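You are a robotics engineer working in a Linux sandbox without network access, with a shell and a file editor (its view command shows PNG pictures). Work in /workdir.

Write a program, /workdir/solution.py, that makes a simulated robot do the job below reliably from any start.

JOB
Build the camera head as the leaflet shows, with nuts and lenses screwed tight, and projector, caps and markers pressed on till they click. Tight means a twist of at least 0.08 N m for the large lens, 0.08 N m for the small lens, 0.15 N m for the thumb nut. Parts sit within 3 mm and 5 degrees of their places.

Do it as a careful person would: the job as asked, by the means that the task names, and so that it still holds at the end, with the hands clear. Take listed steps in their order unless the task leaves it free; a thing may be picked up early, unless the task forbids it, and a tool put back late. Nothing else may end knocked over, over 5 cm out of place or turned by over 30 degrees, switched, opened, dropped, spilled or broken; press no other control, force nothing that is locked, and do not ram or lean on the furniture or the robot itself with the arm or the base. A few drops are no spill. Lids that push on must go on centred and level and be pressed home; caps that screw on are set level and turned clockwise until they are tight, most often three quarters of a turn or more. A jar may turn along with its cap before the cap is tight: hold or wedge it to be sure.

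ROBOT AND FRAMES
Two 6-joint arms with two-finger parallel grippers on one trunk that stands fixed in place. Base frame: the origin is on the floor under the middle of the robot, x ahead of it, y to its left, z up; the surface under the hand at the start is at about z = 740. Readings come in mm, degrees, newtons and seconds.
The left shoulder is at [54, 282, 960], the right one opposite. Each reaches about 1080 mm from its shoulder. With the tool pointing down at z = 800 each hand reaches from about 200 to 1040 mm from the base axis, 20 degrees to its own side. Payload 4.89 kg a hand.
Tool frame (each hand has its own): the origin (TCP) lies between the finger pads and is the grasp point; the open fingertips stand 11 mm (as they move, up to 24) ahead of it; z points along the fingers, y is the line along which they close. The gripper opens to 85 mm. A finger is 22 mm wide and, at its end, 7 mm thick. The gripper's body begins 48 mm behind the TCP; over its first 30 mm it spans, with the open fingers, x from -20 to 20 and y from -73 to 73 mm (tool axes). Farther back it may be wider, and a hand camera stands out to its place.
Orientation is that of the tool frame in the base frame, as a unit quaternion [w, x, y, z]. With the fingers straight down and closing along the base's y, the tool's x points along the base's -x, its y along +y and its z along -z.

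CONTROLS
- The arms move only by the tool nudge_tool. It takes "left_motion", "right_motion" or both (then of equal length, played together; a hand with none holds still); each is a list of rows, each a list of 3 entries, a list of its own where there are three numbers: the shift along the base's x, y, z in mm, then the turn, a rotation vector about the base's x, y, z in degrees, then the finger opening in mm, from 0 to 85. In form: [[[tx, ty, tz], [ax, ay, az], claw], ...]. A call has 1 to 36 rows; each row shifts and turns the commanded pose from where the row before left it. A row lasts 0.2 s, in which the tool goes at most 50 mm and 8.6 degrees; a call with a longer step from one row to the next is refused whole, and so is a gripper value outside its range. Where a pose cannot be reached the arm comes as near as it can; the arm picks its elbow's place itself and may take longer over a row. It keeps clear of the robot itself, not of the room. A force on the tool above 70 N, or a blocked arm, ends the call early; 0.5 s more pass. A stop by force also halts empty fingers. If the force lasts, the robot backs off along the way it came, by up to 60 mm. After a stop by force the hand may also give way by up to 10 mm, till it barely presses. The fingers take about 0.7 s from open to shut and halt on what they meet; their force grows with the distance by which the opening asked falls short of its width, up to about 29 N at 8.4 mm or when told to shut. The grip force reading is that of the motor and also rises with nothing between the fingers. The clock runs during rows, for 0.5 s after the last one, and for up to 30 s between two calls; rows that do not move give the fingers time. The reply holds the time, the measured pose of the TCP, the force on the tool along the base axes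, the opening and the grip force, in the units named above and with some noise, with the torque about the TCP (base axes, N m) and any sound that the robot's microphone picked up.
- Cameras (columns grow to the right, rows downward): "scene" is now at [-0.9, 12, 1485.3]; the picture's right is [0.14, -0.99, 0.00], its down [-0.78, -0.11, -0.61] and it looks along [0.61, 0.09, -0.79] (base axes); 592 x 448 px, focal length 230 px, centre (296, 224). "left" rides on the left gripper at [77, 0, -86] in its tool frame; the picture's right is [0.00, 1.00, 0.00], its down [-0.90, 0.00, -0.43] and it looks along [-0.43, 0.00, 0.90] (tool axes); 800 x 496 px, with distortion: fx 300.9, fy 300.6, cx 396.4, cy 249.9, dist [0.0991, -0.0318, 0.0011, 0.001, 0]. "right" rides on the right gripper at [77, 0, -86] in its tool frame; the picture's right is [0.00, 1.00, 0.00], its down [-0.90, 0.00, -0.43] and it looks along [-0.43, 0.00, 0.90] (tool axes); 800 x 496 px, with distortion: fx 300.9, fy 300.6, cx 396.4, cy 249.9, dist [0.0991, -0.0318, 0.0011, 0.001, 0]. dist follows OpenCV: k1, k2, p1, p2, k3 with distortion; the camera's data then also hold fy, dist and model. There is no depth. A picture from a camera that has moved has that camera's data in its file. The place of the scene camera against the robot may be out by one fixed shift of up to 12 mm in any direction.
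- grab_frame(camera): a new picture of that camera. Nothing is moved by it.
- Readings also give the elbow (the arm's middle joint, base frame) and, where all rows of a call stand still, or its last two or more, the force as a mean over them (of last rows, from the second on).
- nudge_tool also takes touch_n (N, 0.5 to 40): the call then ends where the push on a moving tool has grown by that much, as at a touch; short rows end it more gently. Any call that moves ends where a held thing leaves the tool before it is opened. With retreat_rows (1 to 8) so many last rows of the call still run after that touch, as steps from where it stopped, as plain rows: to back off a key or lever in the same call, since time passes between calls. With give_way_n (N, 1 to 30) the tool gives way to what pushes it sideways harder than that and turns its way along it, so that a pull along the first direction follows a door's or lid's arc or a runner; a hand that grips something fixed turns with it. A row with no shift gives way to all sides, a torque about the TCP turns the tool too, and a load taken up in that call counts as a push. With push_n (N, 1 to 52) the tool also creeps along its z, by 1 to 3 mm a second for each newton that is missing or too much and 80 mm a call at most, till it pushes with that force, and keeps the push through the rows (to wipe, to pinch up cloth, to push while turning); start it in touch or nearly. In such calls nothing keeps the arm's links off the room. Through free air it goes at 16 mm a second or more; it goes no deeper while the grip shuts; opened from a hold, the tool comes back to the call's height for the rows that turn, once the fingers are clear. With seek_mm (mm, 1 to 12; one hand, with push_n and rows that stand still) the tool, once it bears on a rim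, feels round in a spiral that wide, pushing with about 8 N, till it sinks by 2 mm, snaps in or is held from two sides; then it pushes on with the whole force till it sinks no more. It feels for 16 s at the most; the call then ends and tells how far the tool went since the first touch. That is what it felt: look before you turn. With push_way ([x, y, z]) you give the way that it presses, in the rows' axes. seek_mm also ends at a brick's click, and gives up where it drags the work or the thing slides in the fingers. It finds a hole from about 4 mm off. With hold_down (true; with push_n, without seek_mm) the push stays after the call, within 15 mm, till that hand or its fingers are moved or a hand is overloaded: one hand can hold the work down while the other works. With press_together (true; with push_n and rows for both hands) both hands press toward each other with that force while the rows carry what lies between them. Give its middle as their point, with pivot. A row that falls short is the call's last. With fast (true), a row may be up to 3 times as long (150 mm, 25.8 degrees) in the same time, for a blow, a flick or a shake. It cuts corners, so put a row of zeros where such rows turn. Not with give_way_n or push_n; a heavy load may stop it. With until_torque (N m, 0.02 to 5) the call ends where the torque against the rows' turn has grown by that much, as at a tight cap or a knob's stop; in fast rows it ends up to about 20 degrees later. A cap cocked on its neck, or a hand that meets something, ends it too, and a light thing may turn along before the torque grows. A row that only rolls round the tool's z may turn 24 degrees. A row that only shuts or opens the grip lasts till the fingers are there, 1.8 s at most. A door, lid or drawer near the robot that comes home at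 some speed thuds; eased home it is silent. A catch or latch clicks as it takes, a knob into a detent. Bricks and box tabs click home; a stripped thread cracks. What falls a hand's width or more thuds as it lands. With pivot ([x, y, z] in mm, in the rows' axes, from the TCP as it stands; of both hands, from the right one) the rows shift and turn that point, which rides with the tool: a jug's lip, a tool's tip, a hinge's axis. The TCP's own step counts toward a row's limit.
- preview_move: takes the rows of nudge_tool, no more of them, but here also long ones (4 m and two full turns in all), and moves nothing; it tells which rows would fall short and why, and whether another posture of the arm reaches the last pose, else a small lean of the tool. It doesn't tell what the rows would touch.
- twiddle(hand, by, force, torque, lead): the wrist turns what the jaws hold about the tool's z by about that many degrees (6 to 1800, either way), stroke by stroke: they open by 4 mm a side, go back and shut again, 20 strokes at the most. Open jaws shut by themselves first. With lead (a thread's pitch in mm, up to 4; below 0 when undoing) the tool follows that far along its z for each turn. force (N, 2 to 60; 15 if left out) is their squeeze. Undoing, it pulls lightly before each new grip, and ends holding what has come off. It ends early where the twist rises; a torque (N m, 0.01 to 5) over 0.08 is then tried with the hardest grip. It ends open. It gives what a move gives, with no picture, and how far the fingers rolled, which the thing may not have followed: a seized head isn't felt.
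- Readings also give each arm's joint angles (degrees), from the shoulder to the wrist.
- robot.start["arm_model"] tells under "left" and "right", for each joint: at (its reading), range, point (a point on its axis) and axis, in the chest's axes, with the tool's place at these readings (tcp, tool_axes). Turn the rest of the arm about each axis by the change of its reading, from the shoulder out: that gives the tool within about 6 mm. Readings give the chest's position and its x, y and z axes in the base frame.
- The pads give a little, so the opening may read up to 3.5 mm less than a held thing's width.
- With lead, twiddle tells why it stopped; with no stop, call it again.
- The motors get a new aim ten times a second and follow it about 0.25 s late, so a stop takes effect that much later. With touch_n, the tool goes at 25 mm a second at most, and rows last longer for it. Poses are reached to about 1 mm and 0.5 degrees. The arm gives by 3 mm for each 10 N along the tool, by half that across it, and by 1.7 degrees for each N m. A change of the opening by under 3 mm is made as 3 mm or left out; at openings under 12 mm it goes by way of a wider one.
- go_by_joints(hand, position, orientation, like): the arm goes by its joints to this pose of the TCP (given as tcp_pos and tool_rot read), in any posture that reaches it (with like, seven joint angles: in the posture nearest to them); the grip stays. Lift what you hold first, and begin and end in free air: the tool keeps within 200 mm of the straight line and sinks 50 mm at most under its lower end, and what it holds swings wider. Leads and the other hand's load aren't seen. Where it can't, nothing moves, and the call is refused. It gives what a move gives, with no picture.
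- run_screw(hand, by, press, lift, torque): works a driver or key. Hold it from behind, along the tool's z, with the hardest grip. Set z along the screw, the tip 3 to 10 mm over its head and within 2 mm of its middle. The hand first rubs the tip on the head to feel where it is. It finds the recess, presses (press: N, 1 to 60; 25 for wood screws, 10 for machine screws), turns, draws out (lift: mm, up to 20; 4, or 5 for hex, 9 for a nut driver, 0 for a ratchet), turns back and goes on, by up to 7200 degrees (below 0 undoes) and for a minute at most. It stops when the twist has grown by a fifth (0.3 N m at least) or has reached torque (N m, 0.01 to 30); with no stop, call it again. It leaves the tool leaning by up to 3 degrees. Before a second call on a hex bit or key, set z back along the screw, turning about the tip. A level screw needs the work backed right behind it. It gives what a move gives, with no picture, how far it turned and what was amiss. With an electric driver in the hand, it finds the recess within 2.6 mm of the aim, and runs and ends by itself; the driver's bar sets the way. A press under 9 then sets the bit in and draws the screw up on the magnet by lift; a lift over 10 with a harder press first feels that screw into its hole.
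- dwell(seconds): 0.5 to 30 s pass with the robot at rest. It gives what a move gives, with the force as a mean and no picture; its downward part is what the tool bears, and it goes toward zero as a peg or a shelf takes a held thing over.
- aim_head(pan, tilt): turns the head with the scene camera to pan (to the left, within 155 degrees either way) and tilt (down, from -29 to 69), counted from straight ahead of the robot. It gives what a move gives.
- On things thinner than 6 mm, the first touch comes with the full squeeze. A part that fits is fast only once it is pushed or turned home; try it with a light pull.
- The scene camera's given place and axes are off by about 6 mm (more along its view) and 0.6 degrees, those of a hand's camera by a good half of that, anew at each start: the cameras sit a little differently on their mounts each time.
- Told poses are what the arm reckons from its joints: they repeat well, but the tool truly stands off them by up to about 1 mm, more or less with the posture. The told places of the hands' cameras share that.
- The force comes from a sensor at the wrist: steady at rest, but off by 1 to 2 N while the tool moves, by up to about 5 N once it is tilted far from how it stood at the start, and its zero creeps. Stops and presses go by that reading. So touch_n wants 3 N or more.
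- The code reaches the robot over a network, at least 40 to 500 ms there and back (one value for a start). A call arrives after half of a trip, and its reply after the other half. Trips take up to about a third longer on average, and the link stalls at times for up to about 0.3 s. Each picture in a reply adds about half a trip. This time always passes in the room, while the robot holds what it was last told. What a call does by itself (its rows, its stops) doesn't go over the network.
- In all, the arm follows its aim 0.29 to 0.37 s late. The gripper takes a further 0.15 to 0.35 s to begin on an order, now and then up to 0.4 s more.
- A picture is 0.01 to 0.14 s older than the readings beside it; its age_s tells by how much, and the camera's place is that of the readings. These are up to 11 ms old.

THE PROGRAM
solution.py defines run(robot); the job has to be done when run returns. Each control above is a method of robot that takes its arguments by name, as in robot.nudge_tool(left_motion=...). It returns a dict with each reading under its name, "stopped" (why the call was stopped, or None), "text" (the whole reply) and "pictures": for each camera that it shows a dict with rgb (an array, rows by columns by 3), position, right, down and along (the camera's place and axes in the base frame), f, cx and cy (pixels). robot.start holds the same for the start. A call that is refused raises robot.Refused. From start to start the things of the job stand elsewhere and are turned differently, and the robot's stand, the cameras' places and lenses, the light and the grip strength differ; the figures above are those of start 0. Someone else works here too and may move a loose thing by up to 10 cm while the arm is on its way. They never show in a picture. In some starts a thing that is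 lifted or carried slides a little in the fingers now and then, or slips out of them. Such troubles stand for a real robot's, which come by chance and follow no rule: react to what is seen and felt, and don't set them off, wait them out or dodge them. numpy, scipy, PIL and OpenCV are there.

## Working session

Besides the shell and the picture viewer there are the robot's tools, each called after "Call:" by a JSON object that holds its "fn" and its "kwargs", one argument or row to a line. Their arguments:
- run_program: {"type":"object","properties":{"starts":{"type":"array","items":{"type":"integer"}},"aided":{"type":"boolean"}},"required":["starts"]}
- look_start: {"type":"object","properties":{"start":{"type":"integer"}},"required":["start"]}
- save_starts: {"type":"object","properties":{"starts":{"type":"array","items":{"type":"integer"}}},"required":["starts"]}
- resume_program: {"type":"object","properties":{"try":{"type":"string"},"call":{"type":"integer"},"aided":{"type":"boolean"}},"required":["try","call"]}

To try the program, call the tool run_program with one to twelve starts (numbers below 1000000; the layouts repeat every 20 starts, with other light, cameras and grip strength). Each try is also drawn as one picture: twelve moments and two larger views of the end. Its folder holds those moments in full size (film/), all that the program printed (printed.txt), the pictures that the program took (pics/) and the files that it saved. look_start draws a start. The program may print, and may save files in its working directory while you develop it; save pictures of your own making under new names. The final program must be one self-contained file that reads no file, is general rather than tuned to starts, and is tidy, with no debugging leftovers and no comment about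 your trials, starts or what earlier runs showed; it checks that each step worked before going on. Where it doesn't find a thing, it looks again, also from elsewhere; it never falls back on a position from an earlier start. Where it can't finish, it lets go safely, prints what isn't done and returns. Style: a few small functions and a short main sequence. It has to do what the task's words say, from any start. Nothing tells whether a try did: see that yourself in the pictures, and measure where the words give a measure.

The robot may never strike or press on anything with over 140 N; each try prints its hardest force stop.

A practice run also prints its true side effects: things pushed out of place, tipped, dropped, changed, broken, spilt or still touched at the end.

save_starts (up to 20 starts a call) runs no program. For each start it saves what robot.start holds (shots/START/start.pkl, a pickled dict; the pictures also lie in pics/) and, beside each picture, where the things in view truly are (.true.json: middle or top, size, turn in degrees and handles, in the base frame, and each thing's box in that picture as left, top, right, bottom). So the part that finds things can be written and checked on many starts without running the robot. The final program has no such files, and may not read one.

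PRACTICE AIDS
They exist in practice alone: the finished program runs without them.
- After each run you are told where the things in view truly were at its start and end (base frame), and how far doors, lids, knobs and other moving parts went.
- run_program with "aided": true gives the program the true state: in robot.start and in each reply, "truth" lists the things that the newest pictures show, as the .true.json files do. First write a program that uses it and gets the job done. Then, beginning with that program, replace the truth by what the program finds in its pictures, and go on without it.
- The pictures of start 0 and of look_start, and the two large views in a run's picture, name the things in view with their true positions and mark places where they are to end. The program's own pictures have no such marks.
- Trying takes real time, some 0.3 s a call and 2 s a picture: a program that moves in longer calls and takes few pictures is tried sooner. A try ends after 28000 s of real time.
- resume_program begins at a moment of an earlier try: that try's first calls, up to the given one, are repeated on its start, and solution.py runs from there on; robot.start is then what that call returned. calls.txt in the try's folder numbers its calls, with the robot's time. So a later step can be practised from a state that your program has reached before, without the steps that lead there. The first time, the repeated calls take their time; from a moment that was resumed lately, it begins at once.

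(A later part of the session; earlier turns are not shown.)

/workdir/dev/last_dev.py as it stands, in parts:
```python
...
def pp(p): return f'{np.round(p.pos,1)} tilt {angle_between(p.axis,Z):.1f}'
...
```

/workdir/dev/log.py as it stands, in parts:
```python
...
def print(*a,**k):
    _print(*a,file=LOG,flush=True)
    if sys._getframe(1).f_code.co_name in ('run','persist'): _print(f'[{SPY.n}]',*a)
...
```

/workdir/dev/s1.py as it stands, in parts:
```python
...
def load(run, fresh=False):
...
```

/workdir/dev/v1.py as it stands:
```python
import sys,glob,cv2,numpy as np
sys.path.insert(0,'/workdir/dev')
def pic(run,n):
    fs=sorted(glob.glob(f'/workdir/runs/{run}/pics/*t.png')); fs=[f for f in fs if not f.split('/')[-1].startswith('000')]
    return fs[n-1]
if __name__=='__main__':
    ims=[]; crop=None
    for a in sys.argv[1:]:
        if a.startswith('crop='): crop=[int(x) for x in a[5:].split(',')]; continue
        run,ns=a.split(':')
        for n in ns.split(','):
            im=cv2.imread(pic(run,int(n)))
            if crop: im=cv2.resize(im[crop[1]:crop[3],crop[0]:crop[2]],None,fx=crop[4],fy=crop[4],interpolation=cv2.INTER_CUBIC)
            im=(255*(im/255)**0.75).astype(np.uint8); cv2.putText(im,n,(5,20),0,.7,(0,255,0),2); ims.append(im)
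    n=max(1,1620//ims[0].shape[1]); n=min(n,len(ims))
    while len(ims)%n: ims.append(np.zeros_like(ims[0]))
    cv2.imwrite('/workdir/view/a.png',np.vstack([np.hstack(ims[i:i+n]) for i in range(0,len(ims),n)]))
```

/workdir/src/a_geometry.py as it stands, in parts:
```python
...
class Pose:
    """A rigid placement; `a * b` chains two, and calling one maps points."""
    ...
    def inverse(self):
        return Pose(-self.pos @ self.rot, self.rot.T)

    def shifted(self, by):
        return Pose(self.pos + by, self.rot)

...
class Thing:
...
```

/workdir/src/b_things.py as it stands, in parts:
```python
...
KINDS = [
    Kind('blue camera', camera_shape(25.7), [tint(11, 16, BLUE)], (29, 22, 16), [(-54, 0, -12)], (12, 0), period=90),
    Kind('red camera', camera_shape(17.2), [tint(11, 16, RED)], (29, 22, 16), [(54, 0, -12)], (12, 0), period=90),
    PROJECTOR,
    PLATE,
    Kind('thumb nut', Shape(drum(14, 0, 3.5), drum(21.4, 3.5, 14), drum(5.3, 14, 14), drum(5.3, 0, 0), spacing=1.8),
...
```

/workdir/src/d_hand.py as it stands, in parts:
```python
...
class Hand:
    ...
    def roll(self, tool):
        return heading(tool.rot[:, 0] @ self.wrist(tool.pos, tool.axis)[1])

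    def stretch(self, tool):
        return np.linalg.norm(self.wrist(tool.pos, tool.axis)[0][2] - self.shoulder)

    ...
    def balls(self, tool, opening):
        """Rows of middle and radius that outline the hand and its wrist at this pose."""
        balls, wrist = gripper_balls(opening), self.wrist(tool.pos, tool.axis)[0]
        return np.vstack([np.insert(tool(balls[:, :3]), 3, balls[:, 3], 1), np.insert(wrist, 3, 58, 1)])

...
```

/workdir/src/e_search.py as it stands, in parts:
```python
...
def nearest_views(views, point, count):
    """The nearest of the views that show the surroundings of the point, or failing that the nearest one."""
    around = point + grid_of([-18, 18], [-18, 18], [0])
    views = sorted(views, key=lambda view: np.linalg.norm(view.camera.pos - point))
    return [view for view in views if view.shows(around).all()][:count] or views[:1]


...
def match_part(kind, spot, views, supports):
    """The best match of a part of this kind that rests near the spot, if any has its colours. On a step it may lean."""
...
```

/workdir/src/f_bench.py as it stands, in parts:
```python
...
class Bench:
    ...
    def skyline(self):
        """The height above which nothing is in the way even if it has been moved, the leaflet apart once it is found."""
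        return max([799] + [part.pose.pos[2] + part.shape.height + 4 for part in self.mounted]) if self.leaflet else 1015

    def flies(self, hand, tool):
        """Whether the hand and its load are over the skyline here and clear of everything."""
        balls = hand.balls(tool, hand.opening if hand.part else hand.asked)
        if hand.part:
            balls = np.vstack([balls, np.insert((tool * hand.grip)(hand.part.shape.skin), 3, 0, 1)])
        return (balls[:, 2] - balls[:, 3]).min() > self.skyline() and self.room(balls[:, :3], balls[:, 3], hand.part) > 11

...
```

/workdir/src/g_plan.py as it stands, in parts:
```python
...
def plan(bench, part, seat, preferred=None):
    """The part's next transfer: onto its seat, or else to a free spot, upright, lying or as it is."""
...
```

View /workdir/view/a.png

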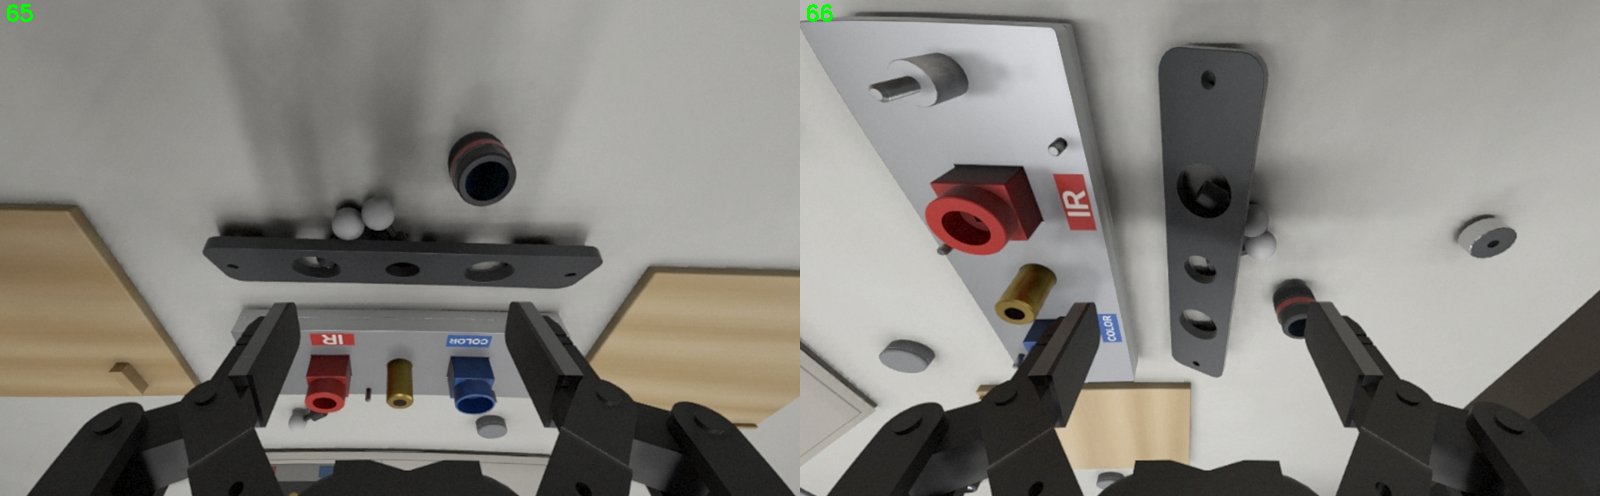

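```bash
cd /workdir && awk '/== tracking marker/{f=1} f' runs/023_start47/log.txt | grep -v match_frame | cut -c1-260 | head -120; cd dev && python3 v1.py 023_start47:395,396
```

```text
== tracking marker [-80.  35.   0.] call 581 t 1867 cpu 444
    match q0.49 e31
    inspect pic186 q0.49 e31 d[ 0.6 -0.3 -0. ] a0.7 
    inspect pic186 q0.49 e31 d[ 0.  0. -0.] a0.2 
  inspected right [822.8 -56.5 748.3] tilt 85 TRUE d[ 1.2 -1.5 -0.3] tilt 85
  take call 586 pitch 90 least 15 open 35 cost 1.0 grip [-35.7   0.   16.8]
    take pic187 q0.44 e27 d[ 0.2  0.  -0. ] a0.3 TRUE d[ 1.  -1.6 -0.3] tilt 85
    grip pic188 q0.57 best0.63 d[-1.2  1.  -0. ] a0.5 w18.9 TRUE d[ 0.5 -1.1  0.9] tilt 84
      [598] nudge {'touch_n': 3.5} z 765.4 F [0.1, -0.9, 0.9] Tz 0.05 w 18.9 stopped in row 10 (right hand): touch
    lowered to -0.9 off [0.  0.1] at [821.  -42.3 746.4]
    match q0.45 e28
    inspect pic190 q0.46 e28 d[ 0.1 -1.1  1.1] a0.9 
    inspect pic190 q0.46 e28 d[-0.1 -0.   0.1] a0.8 
  inspected right [800.3 -51.1 748.5] tilt 85 TRUE d[ 0.7 -0.9 -0.5] tilt 85
  take call 604 pitch 90 least 15 open 35 cost 0.7 grip [-35.7   0.   16.8]
    take pic191 q0.57 e38 d[ 0.2  0.  -0. ] a0.1 TRUE d[ 0.5 -1.  -0.5] tilt 85
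    grip pic192 q0.35 best0.50 d[0.2 0.5 0. ] a0.2 w18.9 TRUE d[ 0.6 -0.9  0.5] tilt 84
      [616] nudge {'touch_n': 3.5} z 766.0 F [0.0, -0.4, 1.2] Tz 0.06 w 18.9 stopped in row 10 (right hand): touch
    lowered to -0.5 off [0.6 0.6] at [821.  -42.3 746.4]
    match q0.45 e27
    inspect pic194 q0.44 e27 d[0.3 0.5 0.7] a1.6 
    inspect pic194 q0.44 e26 d[ 0.  -0.   0.2] a0.6 
  inspected right [800.9 -48.9 748.5] tilt 85 TRUE d[ 0.1 -1.1 -0.5] tilt 85
  take call 622 pitch 90 least 15 open 35 cost 0.7 grip [-35.7  -0.   16.8]
    take pic195 q0.61 e41 d[-0.   0.1 -0. ] a0.3 TRUE d[ 0.2 -1.1 -0.4] tilt 85
    grip pic196 q0.51 best0.56 d[-0.1  0.9  0. ] a0.4 w18.9 TRUE d[ 1.2 -1.   0.4] tilt 84
      [634] nudge {'touch_n': 3.5} z 765.2 F [-0.6, -0.6, 0.9] Tz 0.06 w 18.9 stopped in row 10 (right hand): touch
    lowered to -0.5 off [0.  0.2] at [821.  -42.3 746.4]
    match q0.47 e29
    inspect pic198 q0.47 e29 d[-0.2 -0.2  0.8] a0.7 
    inspect pic198 q0.46 e29 d[-0.1 -0.1  0.2] a0.3 
  inspected right [799.9 -50.  748.5] tilt 85 TRUE d[ 1.1 -1.  -0.5] tilt 85
  take call 640 pitch 90 least 15 open 35 cost 0.7 grip [-35.7   0.   16.8]
    take pic199 q0.62 e41 d[ 0.2  0.  -0. ] a0.3 TRUE d[ 0.9 -1.  -0.5] tilt 85
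    grip pic200 q0.50 best0.58 d[-0.4  0.9  0. ] a0.4 w18.9 TRUE d[ 0.7 -0.9  0.7] tilt 84
      [652] nudge {'touch_n': 3.5} z 766.2 F [0.3, -0.7, 0.9] Tz 0.05 w 18.9 stopped in row 10 (right hand): touch
    lowered to -0.4 off [-0.3  0. ] at [821.  -42.3 746.4]
    match q0.46 e29
    inspect pic202 q0.48 e30 d[0.1 0.  0.7] a1.3 
    inspect pic202 q0.48 e30 d[-0.  -0.1  0.2] a1.4 
  inspected right [799.8 -49.9 748.4] tilt 85 TRUE d[ 1.2 -1.1 -0.4] tilt 85
  take call 658 pitch 90 least 15 open 35 cost 0.7 grip [-35.8   0.   16.8]
    take pic203 q0.60 e40 d[-0. -0. -0.] a0.3 TRUE d[ 1.3 -1.1 -0.4] tilt 85
    grip pic204 q0.36 best0.47 d[-0.1  0.2 -0. ] a0.1 w18.9 TRUE d[ 1.2 -0.2  0.6] tilt 84
      [670] nudge {'touch_n': 3.5} z 765.9 F [-0.2, -0.8, 0.9] Tz 0.05 w 18.9 stopped in row 10 (right hand): touch
    lowered to -0.2 off [-0.2  0.2] at [821.  -42.3 746.4]
    match q0.47 e30
    inspect pic206 q0.47 e29 d[-0.   0.9  0.4] a2.1 
    inspect pic206 q0.48 e30 d[-0.1 -0.1  0.1] a0.9 
  inspected right [799.9 -48.9 748.4] tilt 85 TRUE d[ 1.1 -1.1 -0.4] tilt 85
  take call 676 pitch 90 least 15 open 35 cost 0.7 grip [-35.7   0.   16.8]
    take pic207 q0.60 e40 d[ 0.1 -0.1 -0. ] a0.3 TRUE d[ 0.9 -1.  -0.4] tilt 85
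    grip pic208 q0.45 best0.50 d[-0.7  0.5 -0. ] a0.2 w18.9 TRUE d[ 0.4 -0.7  0.8] tilt 85
      [688] nudge {'touch_n': 3.5} z 765.6 F [-0.2, -1.5, 0.2] Tz 0.04 w 18.9 stopped in row 10 (right hand): touch
    lowered to -0.7 off [0.3 0.2] at [821.  -42.3 746.4]
    match q0.48 e30
    inspect pic210 q0.50 e31 d[ 0.3 -0.6  0.7] a1.6 
    inspect pic210 q0.49 e31 d[-0.1 -0.   0. ] a1.4 
  inspected right [800.7 -50.5 748.3] tilt 85 TRUE d[ 0.3 -1.5 -0.3] tilt 85
  take call 694 pitch 90 least 15 open 35 cost 0.7 grip [-35.8   0.   16.8]
    take pic211 q0.60 e40 d[ 0.1 -0.3 -0. ] a0.2 TRUE d[ 0.2 -1.2 -0.3] tilt 85
  DROP tracking marker call 700 at [800.7 -50.8 755.9] in frame [92.6 94.2 -6.1]
the tracking marker slipped out of the fingers; looking again
    match_seated pic233 q0.09 e-1 d[ 0.5 -0.3  5.7] a2.9 TRUE d[  64.7 -169.4  -43.7] tilt 85
  search_frame pic233 [] | true: [(array([ 324., -230.,  -14.]), 85), (array([ 91.,  97., -14.]), 85)]
  survey call 749 t 2228 frame [705.   40.1 762. ] tilt 0.0 missing []
     tracking marker [ 880. -245.  748.] 85 | tracking marker [ 479. -287.  748.] 85 | tracking marker [802. -48. 748.] 85
== tracking marker [-80.  35.   0.] call 749 t 2228 cpu 512
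    match q0.43 e26
    inspect pic235 q0.43 e26 d[0.3 0.1 0.5] a1.5 
    inspect pic235 q0.43 e26 d[-0.1 -0.1  0.2] a0.9 
  inspected right [802.9 -47.5 748.5] tilt 85 TRUE d[ 1.1 -1.5 -0.5] tilt 85
  take call 753 pitch 90 least 15 open 35 cost 0.7 grip [-35.7  -0.   16.8]
    take pic236 q0.57 e38 d[-0.1  0.  -0. ] a0.1 TRUE d[ 1.2 -1.5 -0.5] tilt 85
    grip pic237 q0.45 best0.55 d[-0.3  0.6 -0. ] a0.3 w18.9 TRUE d[ 0.5 -0.9 -0. ] tilt 84
      [765] nudge {'touch_n': 3.5} z 765.4 F [0.5, -0.8, 0.7] Tz 0.05 w 18.9 stopped in row 10 (right hand): touch
    lowered to -0.1 off [0.3 0.6] at [821.  -42.3 746.4]
    match q0.42 e25
    inspect pic239 q0.41 e25 d[-0.2  1.7  0.6] a2.0 
    inspect pic239 q0.42 e25 d[-0.1 -0.1  0.2] a0.6 
  inspected right [800.2 -47.6 748.5] tilt 85 TRUE d[ 0.8 -1.4 -0.5] tilt 85
  take call 771 pitch 90 least 15 open 35 cost 0.7 grip [-35.7   0.   16.8]
    take pic240 q0.57 e37 d[-0.2 -0.1 -0. ] a0.1 TRUE d[ 1.  -1.3 -0.5] tilt 85
    grip pic241 q0.36 best0.55 d[ 0.9  0.6 -1.1] a2.5 w18.9 TRUE d[ 1.9 -0.7 -0.9] tilt 84
      [783] nudge {'touch_n': 3.5} z 765.8 F [0.2, -1.0, 1.3] Tz 0.07 w 18.9 stopped in row 9 (right hand): touch
    lowered to 1.3 off [ 0.2 -0.2] at [821.  -42.3 746.4]
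    match q0.44 e27
    inspect pic243 q0.46 e28 d[ 0.7  2.3 -1.1] a2.3 
    inspect pic243 q0.46 e28 d[-0. -0.  0.] a1.6 
  inspected right [801.  -47.8 748.3] tilt 85 TRUE d[ 1.  -1.2 -0.3] tilt 85
  take call 789 pitch 90 least 15 open 35 cost 0.7 grip [-35.8   0.   16.8]
    take pic244 q0.56 e36 d[-0.  -0.2 -0. ] a0.0 TRUE d[ 1.  -0.9 -0.3] tilt 85
    grip pic245 q0.53 best0.56 d[-0.6  0.9 -0. ] a0.4 w18.9 TRUE d[ 0.  -1.7  1.6] tilt 84
      [801] nudge {'touch_n': 3.5} z 764.8 F [0.7, -0.9, 0.4] Tz 0.04 w 18.9 stopped in row 10 (right hand): touch
    lowered to -1.2 off [0.2 0.3] at [821.  -42.3 746.4]
    match q0.45 e28
    inspect pic247 q0.47 e29 d[-0.7  1.1  1.4] a1.6 
    inspect pic247 q0.47 e29 d[-0.1 -0.1  0.1] a1.4 
  inspected right [799.5 -48.5 748.4] tilt 85 TRUE d[ 0.5 -1.5 -0.4] tilt 85
  take call 807 pitch 90 least 15 open 35 cost 0.7 grip [-35.8   0.   16.8]
    take pic248 q0.60 e40 d[-0.  -0.1 -0. ] a0.0 TRUE d[ 0.5 -1.4 -0.4] tilt 85
    grip pic249 q0.30 best0.47 d[ 1.2  0.3 -1.5] a2.6 w18.9 TRUE d[ 2.  -0.2 -1.6] tilt 84
      [819] nudge {'touch_n': 3.5} z 765.7 F [0.5, -0.4, 0.6] Tz 0.09 w 18.9 stopped in row 7 (right hand): touch
    lowered to 1.5 off [ 0.3 -0.7] at [821.  -42.3 746.4]
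    match q0.41 e25
    inspect pic251 q0.42 e25 d[ 0.9  2.4 -1.3] a2.5 
    inspect pic251 q0.42 e25 d[-0.1 -0.   0.1] a0.9 
  inspected right [801.4 -48.2 748.5] tilt 85 TRUE d[ 0.6 -0.8 -0.5] tilt 85
  take call 825 pitch 90 least 15 open 35 cost 0.7 grip [-35.7   0.   16.8]
    take pic252 q0.60 e40 d[ 0.3  0.1 -0. ] a0.0 TRUE d[ 0.4 -0.9 -0.5] tilt 85
    grip pic253 q0.40 best0.52 d[-0.2  0.6 -0. ] a0.2 w18.9 TRUE d[ 0.6 -0.8  1.1] tilt 84
      [837] nudge {'touch_n': 3.5} z 766.1 F [0.9, -0.6, 1.2] Tz 0.06 w 18.9 stopped in row 10 (right hand): touch
    lowered to -0.5 off [-0.8 -0. ] at [821.  -42.3 746.4]
    match q0.47 e29
    inspect pic255 q0.48 e30 d[0.1 0.1 0.9] a1.3 
    inspect pic255 q0.48 e30 d[-0.1 -0.1  0.2] a0.9 
  inspected right [799.3 -49.9 748.6] tilt 85 TRUE d[ 0.7 -1.1 -0.6] tilt 85
  take call 843 pitch 90 least 15 open 35 cost 0.7 grip [-35.7   0.   16.8]
    take pic256 q0.60 e40 d[ 0.1 -0.3 -0. ] a0.0 TRUE d[ 0.6 -0.8 -0.6] tilt 85
    grip pic257 q0.30 best0.37 d[ 0.3 -0.5  0. ] a0.2 w18.9 TRUE d[ 1.1 -0.3 -0.5] tilt 85
```

View /workdir/view/a.png

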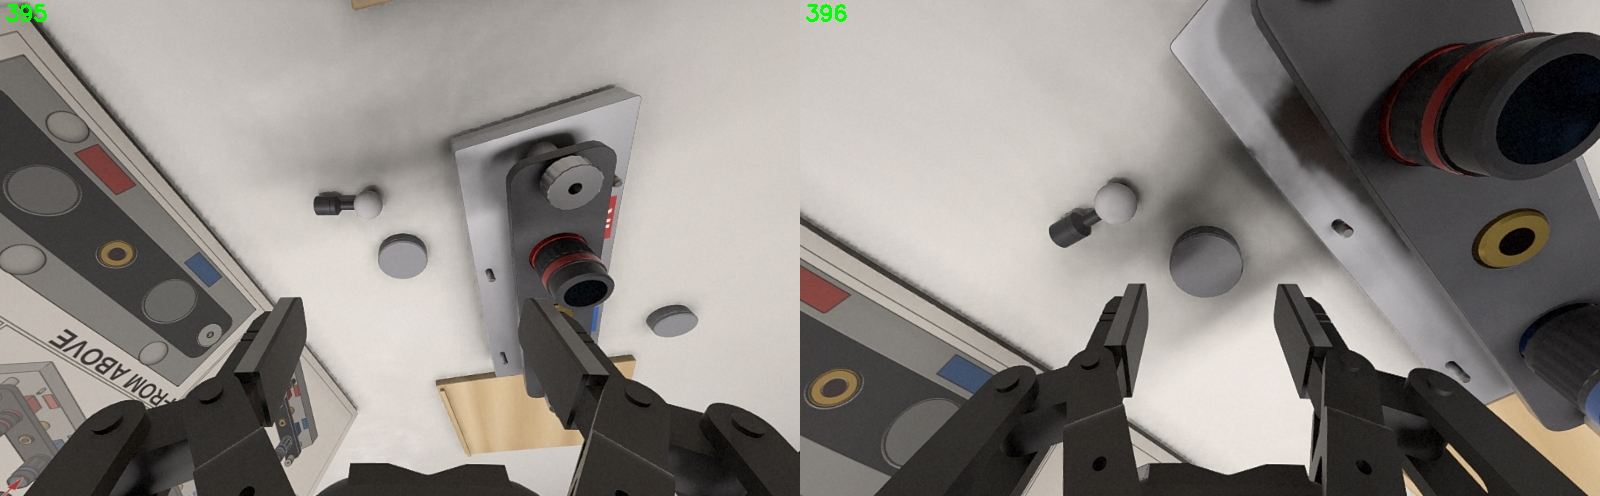

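```bash
cd /workdir/dev && sed -i "s|fs=sorted(glob.glob(f'/workdir/runs/{run}/pics/\*t.png'));|fs=sorted(glob.glob(f'/workdir/runs/{run}/pics/*t.png'),key=lambda f:int(f.split('/')[-1].split('_')[0]));|" v1.py && python3 v1.py 023_start47:395,396 && grep -n -B6 -A2 "take pic396" ../runs/023_start47/log.txt | cut -c1-250
```

```text
551-== tracking marker [ 80. -35.   0.] call 1275 t 3441 cpu 730
552-    match q0.37 e21
553-    inspect pic395 q0.37 e22 d[-0.  -0.7  0.3] a1.0 
554-    inspect pic395 q0.36 e21 d[-0.1  0.   0.1] a1.1 
555-  inspected left [ 479.  -287.   748.4] tilt 85 TRUE d[ 1.  -1.  -0.4] tilt 85
556-  take call 1279 pitch 45 least 15 open 35 cost 2.2 grip [-19.9   0.   44. ]
557:    take pic396 q0.05 e-3 d[ 0.7  0.1 -0. ] a0.1 TRUE d[ 0.3 -1.1 -0.3] tilt 85
558-the tracking marker has moved; looking again
559-    match_frame pic410 q0.69 e129 d[-0.  -0.7  0. ] a2.0 TRUE d[ 1.  -1.3 -0. ] tilt 0
```

View /workdir/view/a.png

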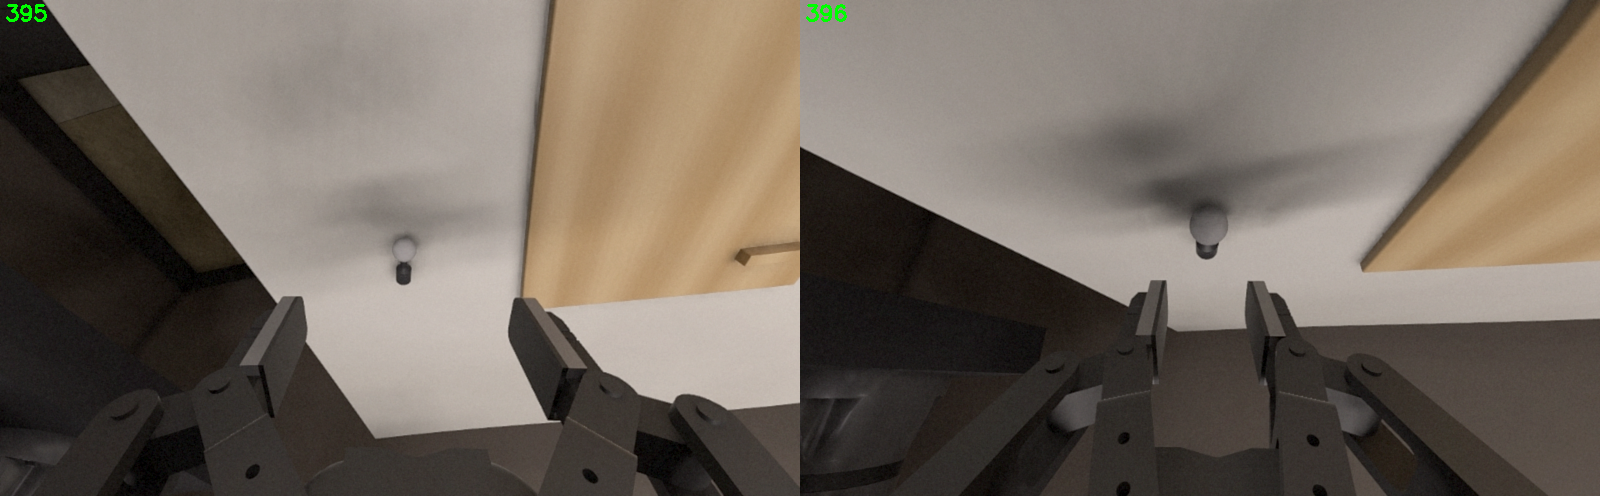

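```bash
cd /workdir && for r in 47 49 50 59; do echo "#### $r"; awk '/== tracking marker/{f=1} f' runs/023_start$r/log.txt | grep -E "^==|looking again|inspected|search_frame|DROP|FAILED|^     tr|    match " | awk '{k=substr($0,1,40); if(k!=p) print; p=k}' | cut -c1-170 | grep -v "^    match " | awk '{ if ($1=="inspected") {key=$2 int($4/10) ; if (key==last) next; last=key} else last=""; print}' | head -64; done
```

```text
#### 47
== tracking marker [-80.  35.   0.] call 581 t 1867 cpu 444
  inspected right [822.8 -56.5 748.3] tilt 85 TRUE d[ 1.2 -1.5 -0.3] tilt 85
  inspected right [800.9 -48.9 748.5] tilt 85 TRUE d[ 0.1 -1.1 -0.5] tilt 85
  inspected right [799.9 -50.  748.5] tilt 85 TRUE d[ 1.1 -1.  -0.5] tilt 85
  inspected right [799.8 -49.9 748.4] tilt 85 TRUE d[ 1.2 -1.1 -0.4] tilt 85
  inspected right [800.7 -50.5 748.3] tilt 85 TRUE d[ 0.3 -1.5 -0.3] tilt 85
  DROP tracking marker call 700 at [800.7 -50.8 755.9] in frame [92.6 94.2 -6.1]
the tracking marker slipped out of the fingers; looking again
  search_frame pic233 [] | true: [(array([ 324., -230.,  -14.]), 85), (array([ 91.,  97., -14.]), 85)]
     tracking marker [ 880. -245.  748.] 85 | tracking marker [ 479. -287.  748.] 85 | tracking marker [802. -48. 748.] 85
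== tracking marker [-80.  35.   0.] call 749 t 2228 cpu 512
  inspected right [802.9 -47.5 748.5] tilt 85 TRUE d[ 1.1 -1.5 -0.5] tilt 85
the tracking marker could not be taken upright; looking again
  search_frame pic283 [] | true: [(array([ 325., -230.,  -14.]), 85), (array([ 94.,  94., -14.]), 85)]
     tracking marker [ 880. -245.  748.] 85 | tracking marker [ 479. -287.  748.] 85 | tracking marker [799. -50. 748.] 85
== tracking marker [-80.  35.   0.] call 922 t 2624 cpu 586
  inspected right [799.7 -50.3 748.4] tilt 85 TRUE d[ 1.3 -1.7 -0.4] tilt 85
  inspected right [800.1 -49.8 748.4] tilt 85 TRUE d[ 0.9 -1.2 -0.4] tilt 85
  inspected right [799.5 -50.2 748.4] tilt 85 TRUE d[ 0.5 -0.8 -0.4] tilt 85
the tracking marker could not be taken upright; looking again
  search_frame pic333 [] | true: [(array([ 324., -230.,  -14.]), 85), (array([ 93.,  95., -14.]), 85)]
     tracking marker [ 880. -245.  748.] 85 | tracking marker [ 479. -287.  748.] 85 | tracking marker [800. -50. 748.] 85
== tracking marker [-80.  35.   0.] call 1095 t 3016 cpu 650
  inspected right [800.2 -49.9 748.4] tilt 85 TRUE d[ 0.8 -1.1 -0.4] tilt 85
  DROP tracking marker call 1107 at [800.4 -49.4 832.6] in frame [91.1 94.1 70.6]
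the tracking marker slipped out of the fingers; looking again
  search_frame pic358 [] | true: [(array([ 324., -231.,  -14.]), 85), (array([134.,  90., -14.]), 85)]
     tracking marker [796. -91. 748.] 85 | tracking marker [ 479. -287.  748.] 85 | tracking marker [ 880. -245.  748.] 85
== tracking marker [-80.  35.   0.] call 1156 t 3156 cpu 694
  inspected right [796.8 -90.7 748.5] tilt 85 TRUE d[ 0.2 -1.3 -0.5] tilt 85
== tracking marker [26. 35.  0.] call 1196 t 3277 cpu 702
  inspected right [ 880.9 -245.2  748.2] tilt 85 TRUE d[ 0.1 -1.8 -0.2] tilt 85
  inspected right [ 874.6 -250.5  762. ] tilt 0 TRUE d[ 0.4 -1.5 -0. ] tilt 0
== tracking marker [ 80. -35.   0.] call 1236 t 3373 cpu 708
  inspected left [ 479.3 -286.7  748.4] tilt 85 TRUE d[ 0.7 -1.3 -0.4] tilt 85
the tracking marker has moved; looking again
     tracking marker [ 479. -286.  748.] 85
== tracking marker [ 80. -35.   0.] call 1275 t 3441 cpu 730
  inspected left [ 479.  -287.   748.4] tilt 85 TRUE d[ 1.  -1.  -0.4] tilt 85
the tracking marker has moved; looking again
     tracking marker [ 730. -339.  765.] 85
== tracking marker [ 80. -35.   0.] call 1313 t 3520 cpu 754
the tracking marker is not where it was; looking again
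  search_frame pic434 [] | true: [(array([ 324., -230.,  -14.]), 85), (array([-79.,  37.,  22.]), 0), (array([27., 37., 22.]), 0)]
     tracking marker [756.  13. 763.] 0
== tracking marker [ 80. -35.   0.] call 1365 t 3634 cpu 795
the tracking marker is not where it was; looking again
  search_frame pic458 [] | true: [(array([ 325., -231.,  -14.]), 85), (array([-79.,  36.,  22.]), 0), (array([27., 36., 22.]), 0)]
     tracking marker [ 479. -287.  748.] 85
== tracking marker [ 80. -35.   0.] call 1416 t 3756 cpu 841
  inspected left [ 479.2 -287.   748.4] tilt 85 TRUE d[ 0.8 -1.  -0.4] tilt 85
the tracking marker has moved; looking again
  search_frame pic483 [] | true: [(array([ 324., -230.,  -14.]), 85), (array([-79.,  37.,  22.]), 0), (array([27., 37., 22.]), 0)]
     tracking marker [752.  13. 762.] 0
== tracking marker [ 80. -35.   0.] call 1472 t 3900 cpu 888
the tracking marker is not where it was; looking again
  search_frame pic507 [] | true: [(array([ 325., -231.,  -14.]), 85), (array([-79.,  36.,  22.]), 0), (array([27., 36., 22.]), 0)]
     tracking marker [ 479. -287.  748.] 85
== tracking marker [ 80. -35.   0.] call 1525 t 4034 cpu 955
  inspected left [ 479.1 -286.9  748.3] tilt 85 TRUE d[ 0.9 -1.1 -0.3] tilt 85
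the tracking marker has moved; looking again
  search_frame pic532 [] | true: [(array([ 324., -231.,  -14.]), 85), (array([-79.,  37.,  22.]), 0), (array([27., 37., 22.]), 0)]
     tracking marker [1204.  642.  748.] 85
== tracking marker [ 80. -35.   0.] call 1581 t 4179 cpu 1003
#### 49
== tracking marker [-80.  35.   0.] call 320 t 1191 cpu 163
  inspected right [775.7 -85.2 748.4] tilt 85 TRUE d[ 0.3 -0.8 -0.4] tilt 85
the tracking marker has moved; looking again
  search_frame pic108 [] | true: [(array([ 174., -211.,  -14.]), 85), (array([ -65., -464.,  -14.]), 85), (array([ 131., -110.,  -14.]), 85)]
     tracking marker [ 843. -216.  748.] 85 | tracking marker [ 805. -113.  748.] 85 | tracking marker [ 591. -456.  748.] 85
== tracking marker [-80.  35.   0.] call 374 t 1295 cpu 218
  inspected right [ 806.5 -112.5  749.2] tilt 82 TRUE d[ 0.5 -0.5 -1.2] tilt 85
  inspected right [800.3 -99.4 762.6] tilt 0 TRUE d[ 0.7 -1.6 -0.6] tilt 0
== tracking marker [26. 35.  0.] call 416 t 1431 cpu 226
  inspected right [ 844.2 -214.7  748.3] tilt 85 TRUE d[ 0.8 -1.3 -0.3] tilt 85
  inspected right [ 824.1 -224.9  762.4] tilt 0 TRUE d[-0.1 -1.1 -0.4] tilt 0
== tracking marker [ 80. -35.   0.] call 457 t 1527 cpu 233
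  inspected right [ 591.7 -455.1  748.6] tilt 85 TRUE d[ 0.3 -0.9 -0.6] tilt 85
there is no clear way for the arm; looking again
     tracking marker [ 592. -456.  748.] 85
== tracking marker [ 80. -35.   0.] call 491 t 1572 cpu 253
  inspected right [ 591.7 -455.   748.8] tilt 85 TRUE d[ 0.3 -1.  -0.8] tilt 85
there is no clear way for the arm; looking again
     tracking marker [ 591. -455.  748.] 85
== tracking marker [ 80. -35.   0.] call 526 t 1636 cpu 274
  inspected right [ 591.5 -454.9  748.7] tilt 85 TRUE d[ 0.5 -1.1 -0.7] tilt 85
there is no clear way for the arm; looking again
  search_frame pic182 [] | true: [(array([27., 35., 22.]), 0), (array([ -66., -464.,  -14.]), 85), (array([-79.,  35.,  22.]), 0)]
== tracking marker [ 80. -35.   0.] call 577 t 1743 cpu 328
no tracking marker was found; looking again
  search_frame pic204 [] | true: [(array([27., 35., 22.]), 0), (array([ -66., -464.,  -14.]), 85), (array([-79.,  35.,  22.]), 0)]
     tracking marker [ 727. -323.  770.] 0
== tracking marker [ 80. -35.   0.] call 624 t 1855 cpu 379
the tracking marker is not where it was; looking again
  search_frame pic228 [] | true: [(array([27., 35., 22.]), 0), (array([ -66., -464.,  -14.]), 85), (array([-79.,  35.,  22.]), 0)]
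== tracking marker [ 80. -35.   0.] call 675 t 1976 cpu 430
no tracking marker was found; looking again
  search_frame pic250 [] | true: [(array([27., 35., 22.]), 0), (array([ -66., -464.,  -14.]), 85), (array([-79.,  35.,  22.]), 0)]
== tracking marker [ 80. -35.   0.] call 722 t 2088 cpu 479
no tracking marker was found; looking again
  search_frame pic272 [] | true: [(array([27., 35., 22.]), 0), (array([ -66., -464.,  -14.]), 85), (array([-79.,  35.,  22.]), 0)]
== tracking marker [ 80. -35.   0.] call 769 t 2200 cpu 528
no tracking marker was found; looking again
tracking marker: FAILED
#### 50
== tracking marker [-80.  35.   0.] call 316 t 1193 cpu 172
  inspected left [763.4  93.5 748.7] tilt 85 TRUE d[ 0.6 -0.5 -0.7] tilt 85
  inspected left [775.3  75.7 748.5] tilt 85 TRUE d[ 0.7 -0.7 -0.5] tilt 85
the tracking marker could not be taken upright; looking again
  search_frame pic133 [] | true: [(array([-24.,  89., -14.]), 85), (array([150.,  95., -14.]), 85), (array([ 103., -182.,  -14.]), 85)]
     tracking marker [774.  75. 748.] 85 | tracking marker [788. -98. 748.] 85 | tracking marker [509. -62. 748.] 85
== tracking marker [-80.  35.   0.] call 490 t 1547 cpu 248
  inspected left [773.9  75.5 748.3] tilt 85 TRUE d[ 1.1 -0.5 -0.3] tilt 85
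  DROP tracking marker call 539 at [774.3  74.9 798.6] in frame [-23.5  88.3  36.6]
the tracking marker slipped out of the fingers; looking again
  search_frame pic166 [] | true: [(array([-115.,  124.,  -14.]), 85), (array([150.,  95., -14.]), 85), (array([ 103., -182.,  -14.]), 85)]
     tracking marker [788. -98. 748.] 85 | tracking marker [806. 168. 748.] 85 | tracking marker [508. -62. 748.] 85
== tracking marker [-80.  35.   0.] call 589 t 1766 cpu 310
  inspected left [806.1 168.7 748.5] tilt 85 TRUE d[-0.1 -0.7 -0.5] tilt 85
  inspected left [781.5 150.6 748.4] tilt 85 TRUE d[ 0.5 -0.6 -0.4] tilt 85
  DROP tracking marker call 617 at [777.3 147.7 867.9] in frame [-96.3  94.3 105.9]
the tracking marker slipped out of the fingers; looking again
  search_frame pic194 [] | true: [(array([-104.,  102.,  -14.]), 85), (array([150.,  95., -14.]), 85), (array([ 103., -182.,  -14.]), 85)]
     tracking marker [788. -98. 748.] 85 | tracking marker [785. 157. 748.] 85 | tracking marker [509. -63. 748.] 85
== tracking marker [-80.  35.   0.] call 666 t 1950 cpu 369
  inspected left [784.9 156.9 748.5] tilt 85 TRUE d[ 0.1 -0.9 -0.5] tilt 85
  inspected left [775.  149.8 762.4] tilt 0 TRUE d[-0.  -0.8 -0.4] tilt 0
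== tracking marker [26. 35.  0.] call 725 t 2115 cpu 379
  inspected right [788.4 -97.4 748.7] tilt 85 TRUE d[-0.4 -0.6 -0.7] tilt 85
== tracking marker [ 80. -35.   0.] call 765 t 2204 cpu 386
  inspected right [508.8 -62.5 748.5] tilt 85 TRUE d[ 0.2 -0.5 -0.5] tilt 85
  inspected right [523.2 -75.  762.5] tilt 0 TRUE d[-0.2 -1.  -0.5] tilt 0
#### 59
== tracking marker [-80.  35.   0.] call 655 t 2188 cpu 408
  inspected left [538.1  30.5 748.5] tilt 85 TRUE d[-1.1 -1.5 -0.5] tilt 85
  inspected left [502.8  -5.1 748.4] tilt 85 TRUE d[-0.8 -1.9 -0.4] tilt 85
the tracking marker could not be taken upright; looking again
  search_frame pic255 [] | true: [(array([-94., -92., -14.]), 85), (array([ 128., -336.,  -14.]), 85), (array([ 142., -295.,  -14.]), 85)]
     tracking marker [ 775. -181.  748.] 85 | tracking marker [499.   1. 748.] 85 | tracking marker [ 778. -138.  748.] 85
== tracking marker [-80.  35.   0.] call 826 t 2620 cpu 510
  inspected left [499.    1.5 748.1] tilt 85 TRUE d[-1.  -1.5 -0.1] tilt 85
the tracking marker could not be taken upright; looking again
  search_frame pic305 [] | true: [(array([-92., -92., -14.]), 85), (array([ 128., -336.,  -14.]), 85), (array([ 142., -295.,  -14.]), 85)]
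     tracking marker [ 775. -181.  748.] 85 | tracking marker [501.   2. 748.] 85 | tracking marker [ 778. -138.  748.] 85
== tracking marker [-80.  35.   0.] call 999 t 3068 cpu 599
  inspected left [501.1   2.3 748.2] tilt 85 TRUE d[-1.1 -1.3 -0.2] tilt 85
the tracking marker could not be taken upright; looking again
  search_frame pic355 [] | true: [(array([-93., -94., -14.]), 85), (array([ 128., -336.,  -14.]), 85), (array([ 142., -295.,  -14.]), 85)]
     tracking marker [ 775. -181.  748.] 85 | tracking marker [ 778. -138.  748.] 85 | tracking marker [500.  -0. 748.] 85
== tracking marker [-80.  35.   0.] call 1172 t 3519 cpu 687
  inspected left [500.2   0.4 748.2] tilt 85 TRUE d[-1.2 -1.4 -0.2] tilt 85
the tracking marker could not be taken upright; looking again
  search_frame pic405 [] | true: [(array([-92., -93., -14.]), 85), (array([ 129., -335.,  -14.]), 85), (array([ 142., -295.,  -14.]), 85)]
     tracking marker [ 775. -181.  748.] 85 | tracking marker [501.   1. 748.] 85 | tracking marker [ 778. -138.  748.] 85
== tracking marker [-80.  35.   0.] call 1345 t 3970 cpu 782
  inspected left [501.1   1.3 748.1] tilt 85 TRUE d[-1.1 -1.3 -0.1] tilt 85
  DROP tracking marker call 1396 at [500.4   0.4 753.1] in frame [-91.6 -92.7  -8.9]
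the tracking marker slipped out of the fingers; looking again
  search_frame pic439 [] | true: [(array([-91., -94., -14.]), 85), (array([ 128., -336.,  -14.]), 85), (array([ 142., -295.,  -14.]), 85)]
     tracking marker [501.   1. 748.] 85 | tracking marker [ 775. -180.  748.] 85 | tracking marker [ 776. -135.  748.] 85
== tracking marker [-80.  35.   0.] call 1445 t 4231 cpu 848
  inspected left [501.7   0.7 748.3] tilt 85 TRUE d[-0.7 -1.7 -0.3] tilt 85
the tracking marker could not be taken upright; looking again
  search_frame pic489 [] | true: [(array([-91., -93., -14.]), 85), (array([ 129., -336.,  -14.]), 85), (array([ 142., -295.,  -14.]), 85)]
     tracking marker [ 775. -181.  748.] 85 | tracking marker [502.   1. 748.] 85 | tracking marker [ 778. -138.  748.] 85
== tracking marker [-80.  35.   0.] call 1618 t 4686 cpu 942
  inspected left [501.9   0.9 748.2] tilt 85 TRUE d[-0.9 -0.9 -0.2] tilt 85
the tracking marker could not be taken upright; looking again
  search_frame pic539 [] | true: [(array([-92., -92., -14.]), 85), (array([ 128., -336.,  -14.]), 85), (array([ 142., -295.,  -14.]), 85)]
     tracking marker [ 775. -180.  748.] 85 | tracking marker [501.   2. 748.] 85 | tracking marker [ 778. -138.  748.] 85
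== tracking marker [-80.  35.   0.] call 1791 t 5117 cpu 1011
  inspected left [501.1   2.4 748.2] tilt 85 TRUE d[-1.1 -1.4 -0.2] tilt 85
the tracking marker could not be taken upright; looking again
tracking marker: FAILED
== tracking marker [26. 35.  0.] call 1918 t 5463 cpu 1045
  inspected left [499.6   1.  748.2] tilt 85 TRUE d[-0.6 -1.  -0.2] tilt 85
the tracking marker could not be taken upright; looking again
  search_frame pic617 [] | true: [(array([-92., -92., -14.]), 85), (array([ 129., -336.,  -14.]), 85), (array([ 142., -295.,  -14.]), 85)]
     tracking marker [ 775. -180.  748.] 85 | tracking marker [501.   1. 748.] 85
== tracking marker [26. 35.  0.] call 2091 t 5877 cpu 1129
  inspected left [501.1   1.8 748.3] tilt 85 TRUE d[-1.1 -0.8 -0.3] tilt 85
the tracking marker could not be taken upright; looking again
  search_frame pic667 [] | true: [(array([-94., -93., -14.]), 85), (array([ 128., -336.,  -14.]), 85), (array([ 142., -295.,  -14.]), 85)]
     tracking marker [ 775. -181.  748.] 85 | tracking marker [499.   1. 748.] 85
== tracking marker [26. 35.  0.] call 2264 t 6314 cpu 1194
  inspected left [498.9   1.6 748.3] tilt 85 TRUE d[-0.9 -1.6 -0.3] tilt 85
the tracking marker could not be taken upright; looking again
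  search_frame pic717 [] | true: [(array([-92., -92., -14.]), 85), (array([ 129., -336.,  -14.]), 85), (array([ 142., -295.,  -14.]), 85)]
     tracking marker [ 775. -180.  748.] 85 | tracking marker [500.   1. 748.] 85
== tracking marker [26. 35.  0.] call 2437 t 6740 cpu 1253
  inspected left [500.2   2.1 748.4] tilt 85 TRUE d[-0.2 -1.1 -0.4] tilt 85
the tracking marker could not be taken upright; looking again
  search_frame pic767 [] | true: [(array([-92., -94., -14.]), 85), (array([ 129., -335.,  -14.]), 85), (array([ 142., -295.,  -14.]), 85)]
     tracking marker [501.  -0. 748.] 85 | tracking marker [ 775. -181.  748.] 85
== tracking marker [26. 35.  0.] call 2610 t 7172 cpu 1332
  inspected left [501.2   0.1 748.1] tilt 85 TRUE d[-1.2 -1.1 -0.1] tilt 85
the tracking marker could not be taken upright; looking again
```

```bash
cd /workdir && grep -A8 "== tracking marker \[ 80" runs/023_start49/log.txt | head -8 | cut -c1-200; cat > dev/t1.py <<'EOF'
from s6 import *
b,views,close=load('023_start49')
M=KINDS[-1]
b.mounted=[Thing(k.shape,b.frame.pose*Pose(s),k) for k in KINDS[:-1] for s in k.seats]; b.loose=[]
c=np.array([591.7,-455.1,748.]); m=match_part(M,c,nearest_views(views,c,3),b.boards); p=Thing(M.shape,m.pose,M); b.loose=[p]
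print(pp(p.pose))
t=plan(b,p,M.seats[2]); h=t.grasp.hand; h.asked=t.grasp.opening
tool=(p.pose*t.grasp.grip.inverse())
for up in (0,35,70,150):
    T=tool.shifted(up*Z); B=h.balls(T,h.asked); print(up,b.flies(h,T),(B[:,1]-B[:,3]).min(),(B[:,2]-B[:,3]).min(),b.skyline(),h.stretch(T),h.roll(T))
EOF
cd dev && python3 t1.py
```

```text
== tracking marker [ 80. -35.   0.] call 457 t 1527 cpu 233
    match q0.27 e14
    inspect pic128 q0.27 e14 d[0.3 0.7 0.6] a3.0 
    inspect pic128 q0.27 e14 d[-0.1 -0.   0.3] a0.5 
  inspected right [ 591.7 -455.1  748.6] tilt 85 TRUE d[ 0.3 -0.9 -0.6] tilt 85
  take call 461 pitch 57 least 15 open 35 cost 1.4 grip [26.4  0.  38.3]
there is no clear way for the arm; looking again
    match_frame pic142 q0.58 e94 d[-3.  -0.7  0.2] a0.0 TRUE d[ 1.  -0.3 -0.2] tilt 0
[ 575.7  -439.65  746.34] yaw -45.17 axis [ 0.702 -0.706  0.087]
0 False -687.4661493533533 742.3222376555382 834.5 538.430977050957 19.030679402175156
35 False -687.4661493533533 777.3222376555382 834.5 543.8181275577815 19.030679402175156
70 False -687.4661493533533 812.3222376555382 834.5 551.3786309541338 19.030679402175156
150 False -687.4661493533533 892.3222376555382 834.5 576.3199240139899 19.030679402175156
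```

```bash
cd /workdir && cat > dev/t2.py <<'EOF'
import glob,re,collections,numpy as np
ok=collections.defaultdict(list); bad=collections.defaultdict(list); tk=collections.defaultdict(list)
for f in sorted(glob.glob('/workdir/runs/02[2-9]_start*/log.txt')+glob.glob('/workdir/runs/0[3-9]*_start*/log.txt')):
    qs=[];kind=None
    for l in open(f):
        if l.startswith('=='): kind=l[3:l.index('[')].strip(); qs=[]
        m=re.match(r'\s+(match|inspect pic\d+) q(\S+)',l)
        if m: qs.append(float(m[2]))
        m=re.match(r'\s+take (pic\d+) q(\S+)',l)
        if m: tk[kind].append((float(m[2]),f.split('/')[-2][:3]+'_'+f.split('start')[1][:-8]+m[1]))
        if l.startswith('  inspected'): ok[kind].append((max(qs),f.split('start')[1][:-8])); qs=[]
        if 'is not where it was' in l and 'frame' not in l: bad[kind].append((max(qs+[0]),f.split('start')[1][:-8])); qs=[]
for k in ok:
    print(k,len(ok[k]),'low',sorted(ok[k])[:7],'\n   BAD',sorted(bad[k])[-12:],'\n   take',sorted(tk[k])[:9])
EOF
python3 dev/t2.py
```

```text
blue camera 29 low [(0.44, '42'), (0.46, '31'), (0.48, '36'), (0.51, '59'), (0.52, '14'), (0.52, '35'), (0.53, '36')] 
   BAD [(0.04, '21'), (0.05, '36')] 
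   take [(0.36, '023_40pic25'), (0.38, '022_36pic41'), (0.4, '022_31pic25'), (0.41, '022_35pic29'), (0.41, '023_59pic25'), (0.42, '022_35pic33'), (0.43, '023_56pic55'), (0.44, '022_14pic25'), (0.44, '022_36pic45')]
red camera 27 low [(0.47, '49'), (0.52, '36'), (0.57, '14'), (0.59, '45'), (0.6, '56'), (0.62, '31'), (0.62, '36')] 
   BAD [] 
   take [(0.41, '023_45pic59'), (0.45, '023_53pic59'), (0.46, '023_49pic32'), (0.49, '022_21pic52'), (0.5, '022_14pic32'), (0.51, '022_31pic32'), (0.53, '023_45pic32'), (0.54, '023_55pic40'), (0.55, '022_35pic40')]
dot projector 45 low [(0.44, '31'), (0.45, '40'), (0.47, '42'), (0.48, '26'), (0.48, '47'), (0.5, '47'), (0.5, '59')] 
   BAD [] 
   take [(0.29, '022_26pic39'), (0.3, '023_42pic39'), (0.35, '022_31pic39'), (0.35, '023_59pic39'), (0.4, '022_21pic59'), (0.4, '023_49pic39'), (0.41, '023_47pic39'), (0.42, '022_14pic39'), (0.42, '023_40pic39')]
clamp plate 26 low [(0.51, '14'), (0.57, '26'), (0.57, '42'), (0.59, '21'), (0.59, '45'), (0.59, '45'), (0.6, '23')] 
   BAD [(0.14, '40'), (0.14, '40'), (0.16, '40'), (0.16, '40'), (0.17, '40'), (0.18, '40'), (0.2, '40')] 
   take [(0.41, '022_31pic48'), (0.49, '022_14pic52'), (0.49, '022_37pic49'), (0.5, '023_40pic48'), (0.5, '023_55pic82'), (0.51, '022_28pic48'), (0.51, '022_38pic53'), (0.51, '023_42pic48'), (0.52, '023_50pic48')]
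thumb nut 44 low [(0.42, '14'), (0.45, '45'), (0.47, '45'), (0.47, '49'), (0.47, '49'), (0.49, '14'), (0.49, '37')] 
   BAD [] 
   take [(0.08, '022_26pic76'), (0.28, '023_45pic169'), (0.29, '023_49pic56'), (0.34, '023_45pic173'), (0.37, '023_59pic77'), (0.4, '022_14pic65'), (0.4, '022_38pic99'), (0.41, '023_45pic147'), (0.41, '023_53pic83')]
large lens 26 low [(0.23, '23'), (0.45, '56'), (0.48, '49'), (0.48, '56'), (0.5, '14'), (0.5, '31'), (0.53, '21')] 
   BAD [] 
   take [(0.15, '022_23pic85'), (0.4, '023_56pic106'), (0.41, '023_56pic123'), (0.45, '022_31pic66'), (0.46, '023_56pic152'), (0.46, '023_56pic156'), (0.48, '022_21pic110'), (0.5, '022_14pic70'), (0.51, '022_21pic86')]
small lens 21 low [(0.47, '47'), (0.53, '14'), (0.53, '56'), (0.54, '59'), (0.55, '31'), (0.56, '21'), (0.56, '59')] 
   BAD [] 
   take [(0.46, '022_14pic75'), (0.47, '023_56pic192'), (0.48, '023_47pic142'), (0.49, '023_56pic165'), (0.51, '023_59pic145'), (0.53, '022_21pic115'), (0.54, '023_47pic116'), (0.55, '023_42pic71'), (0.56, '022_26pic112')]
large lens cap 28 low [(0.42, '59'), (0.52, '59'), (0.52, '59'), (0.56, '59'), (0.57, '59'), (0.57, '59'), (0.58, '37')] 
   BAD [] 
   take [(0.26, '023_59pic150'), (0.35, '023_59pic199'), (0.38, '023_59pic154'), (0.39, '023_59pic174'), (0.42, '022_38pic118'), (0.42, '023_49pic76'), (0.43, '022_23pic116'), (0.43, '023_47pic177'), (0.44, '022_31pic80')]
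small lens cap 20 low [(0.53, '21'), (0.55, '42'), (0.55, '59'), (0.58, '37'), (0.58, '55'), (0.62, '14'), (0.63, '12')] 
   BAD [] 
   take [(0.36, '022_21pic125'), (0.36, '023_59pic204'), (0.38, '022_37pic81'), (0.41, '023_49pic81'), (0.42, '022_23pic121'), (0.43, '023_50pic81'), (0.44, '022_31pic85'), (0.44, '023_42pic81'), (0.44, '023_55pic145')]
tracking marker 274 low [(0.27, '49'), (0.27, '49'), (0.27, '49'), (0.29, '26'), (0.3, '45'), (0.32, '42'), (0.32, '42')] 
   BAD [(0.04, '47'), (0.05, '47'), (0.11, '49'), (0.12, '47')] 
   take [(0.02, '023_49pic86'), (0.05, '023_47pic379'), (0.05, '023_47pic396'), (0.05, '023_47pic461'), (0.06, '023_47pic510'), (0.06, '023_53pic122'), (0.22, '023_59pic209'), (0.23, '023_56pic309'), (0.23, '023_59pic878')]
```

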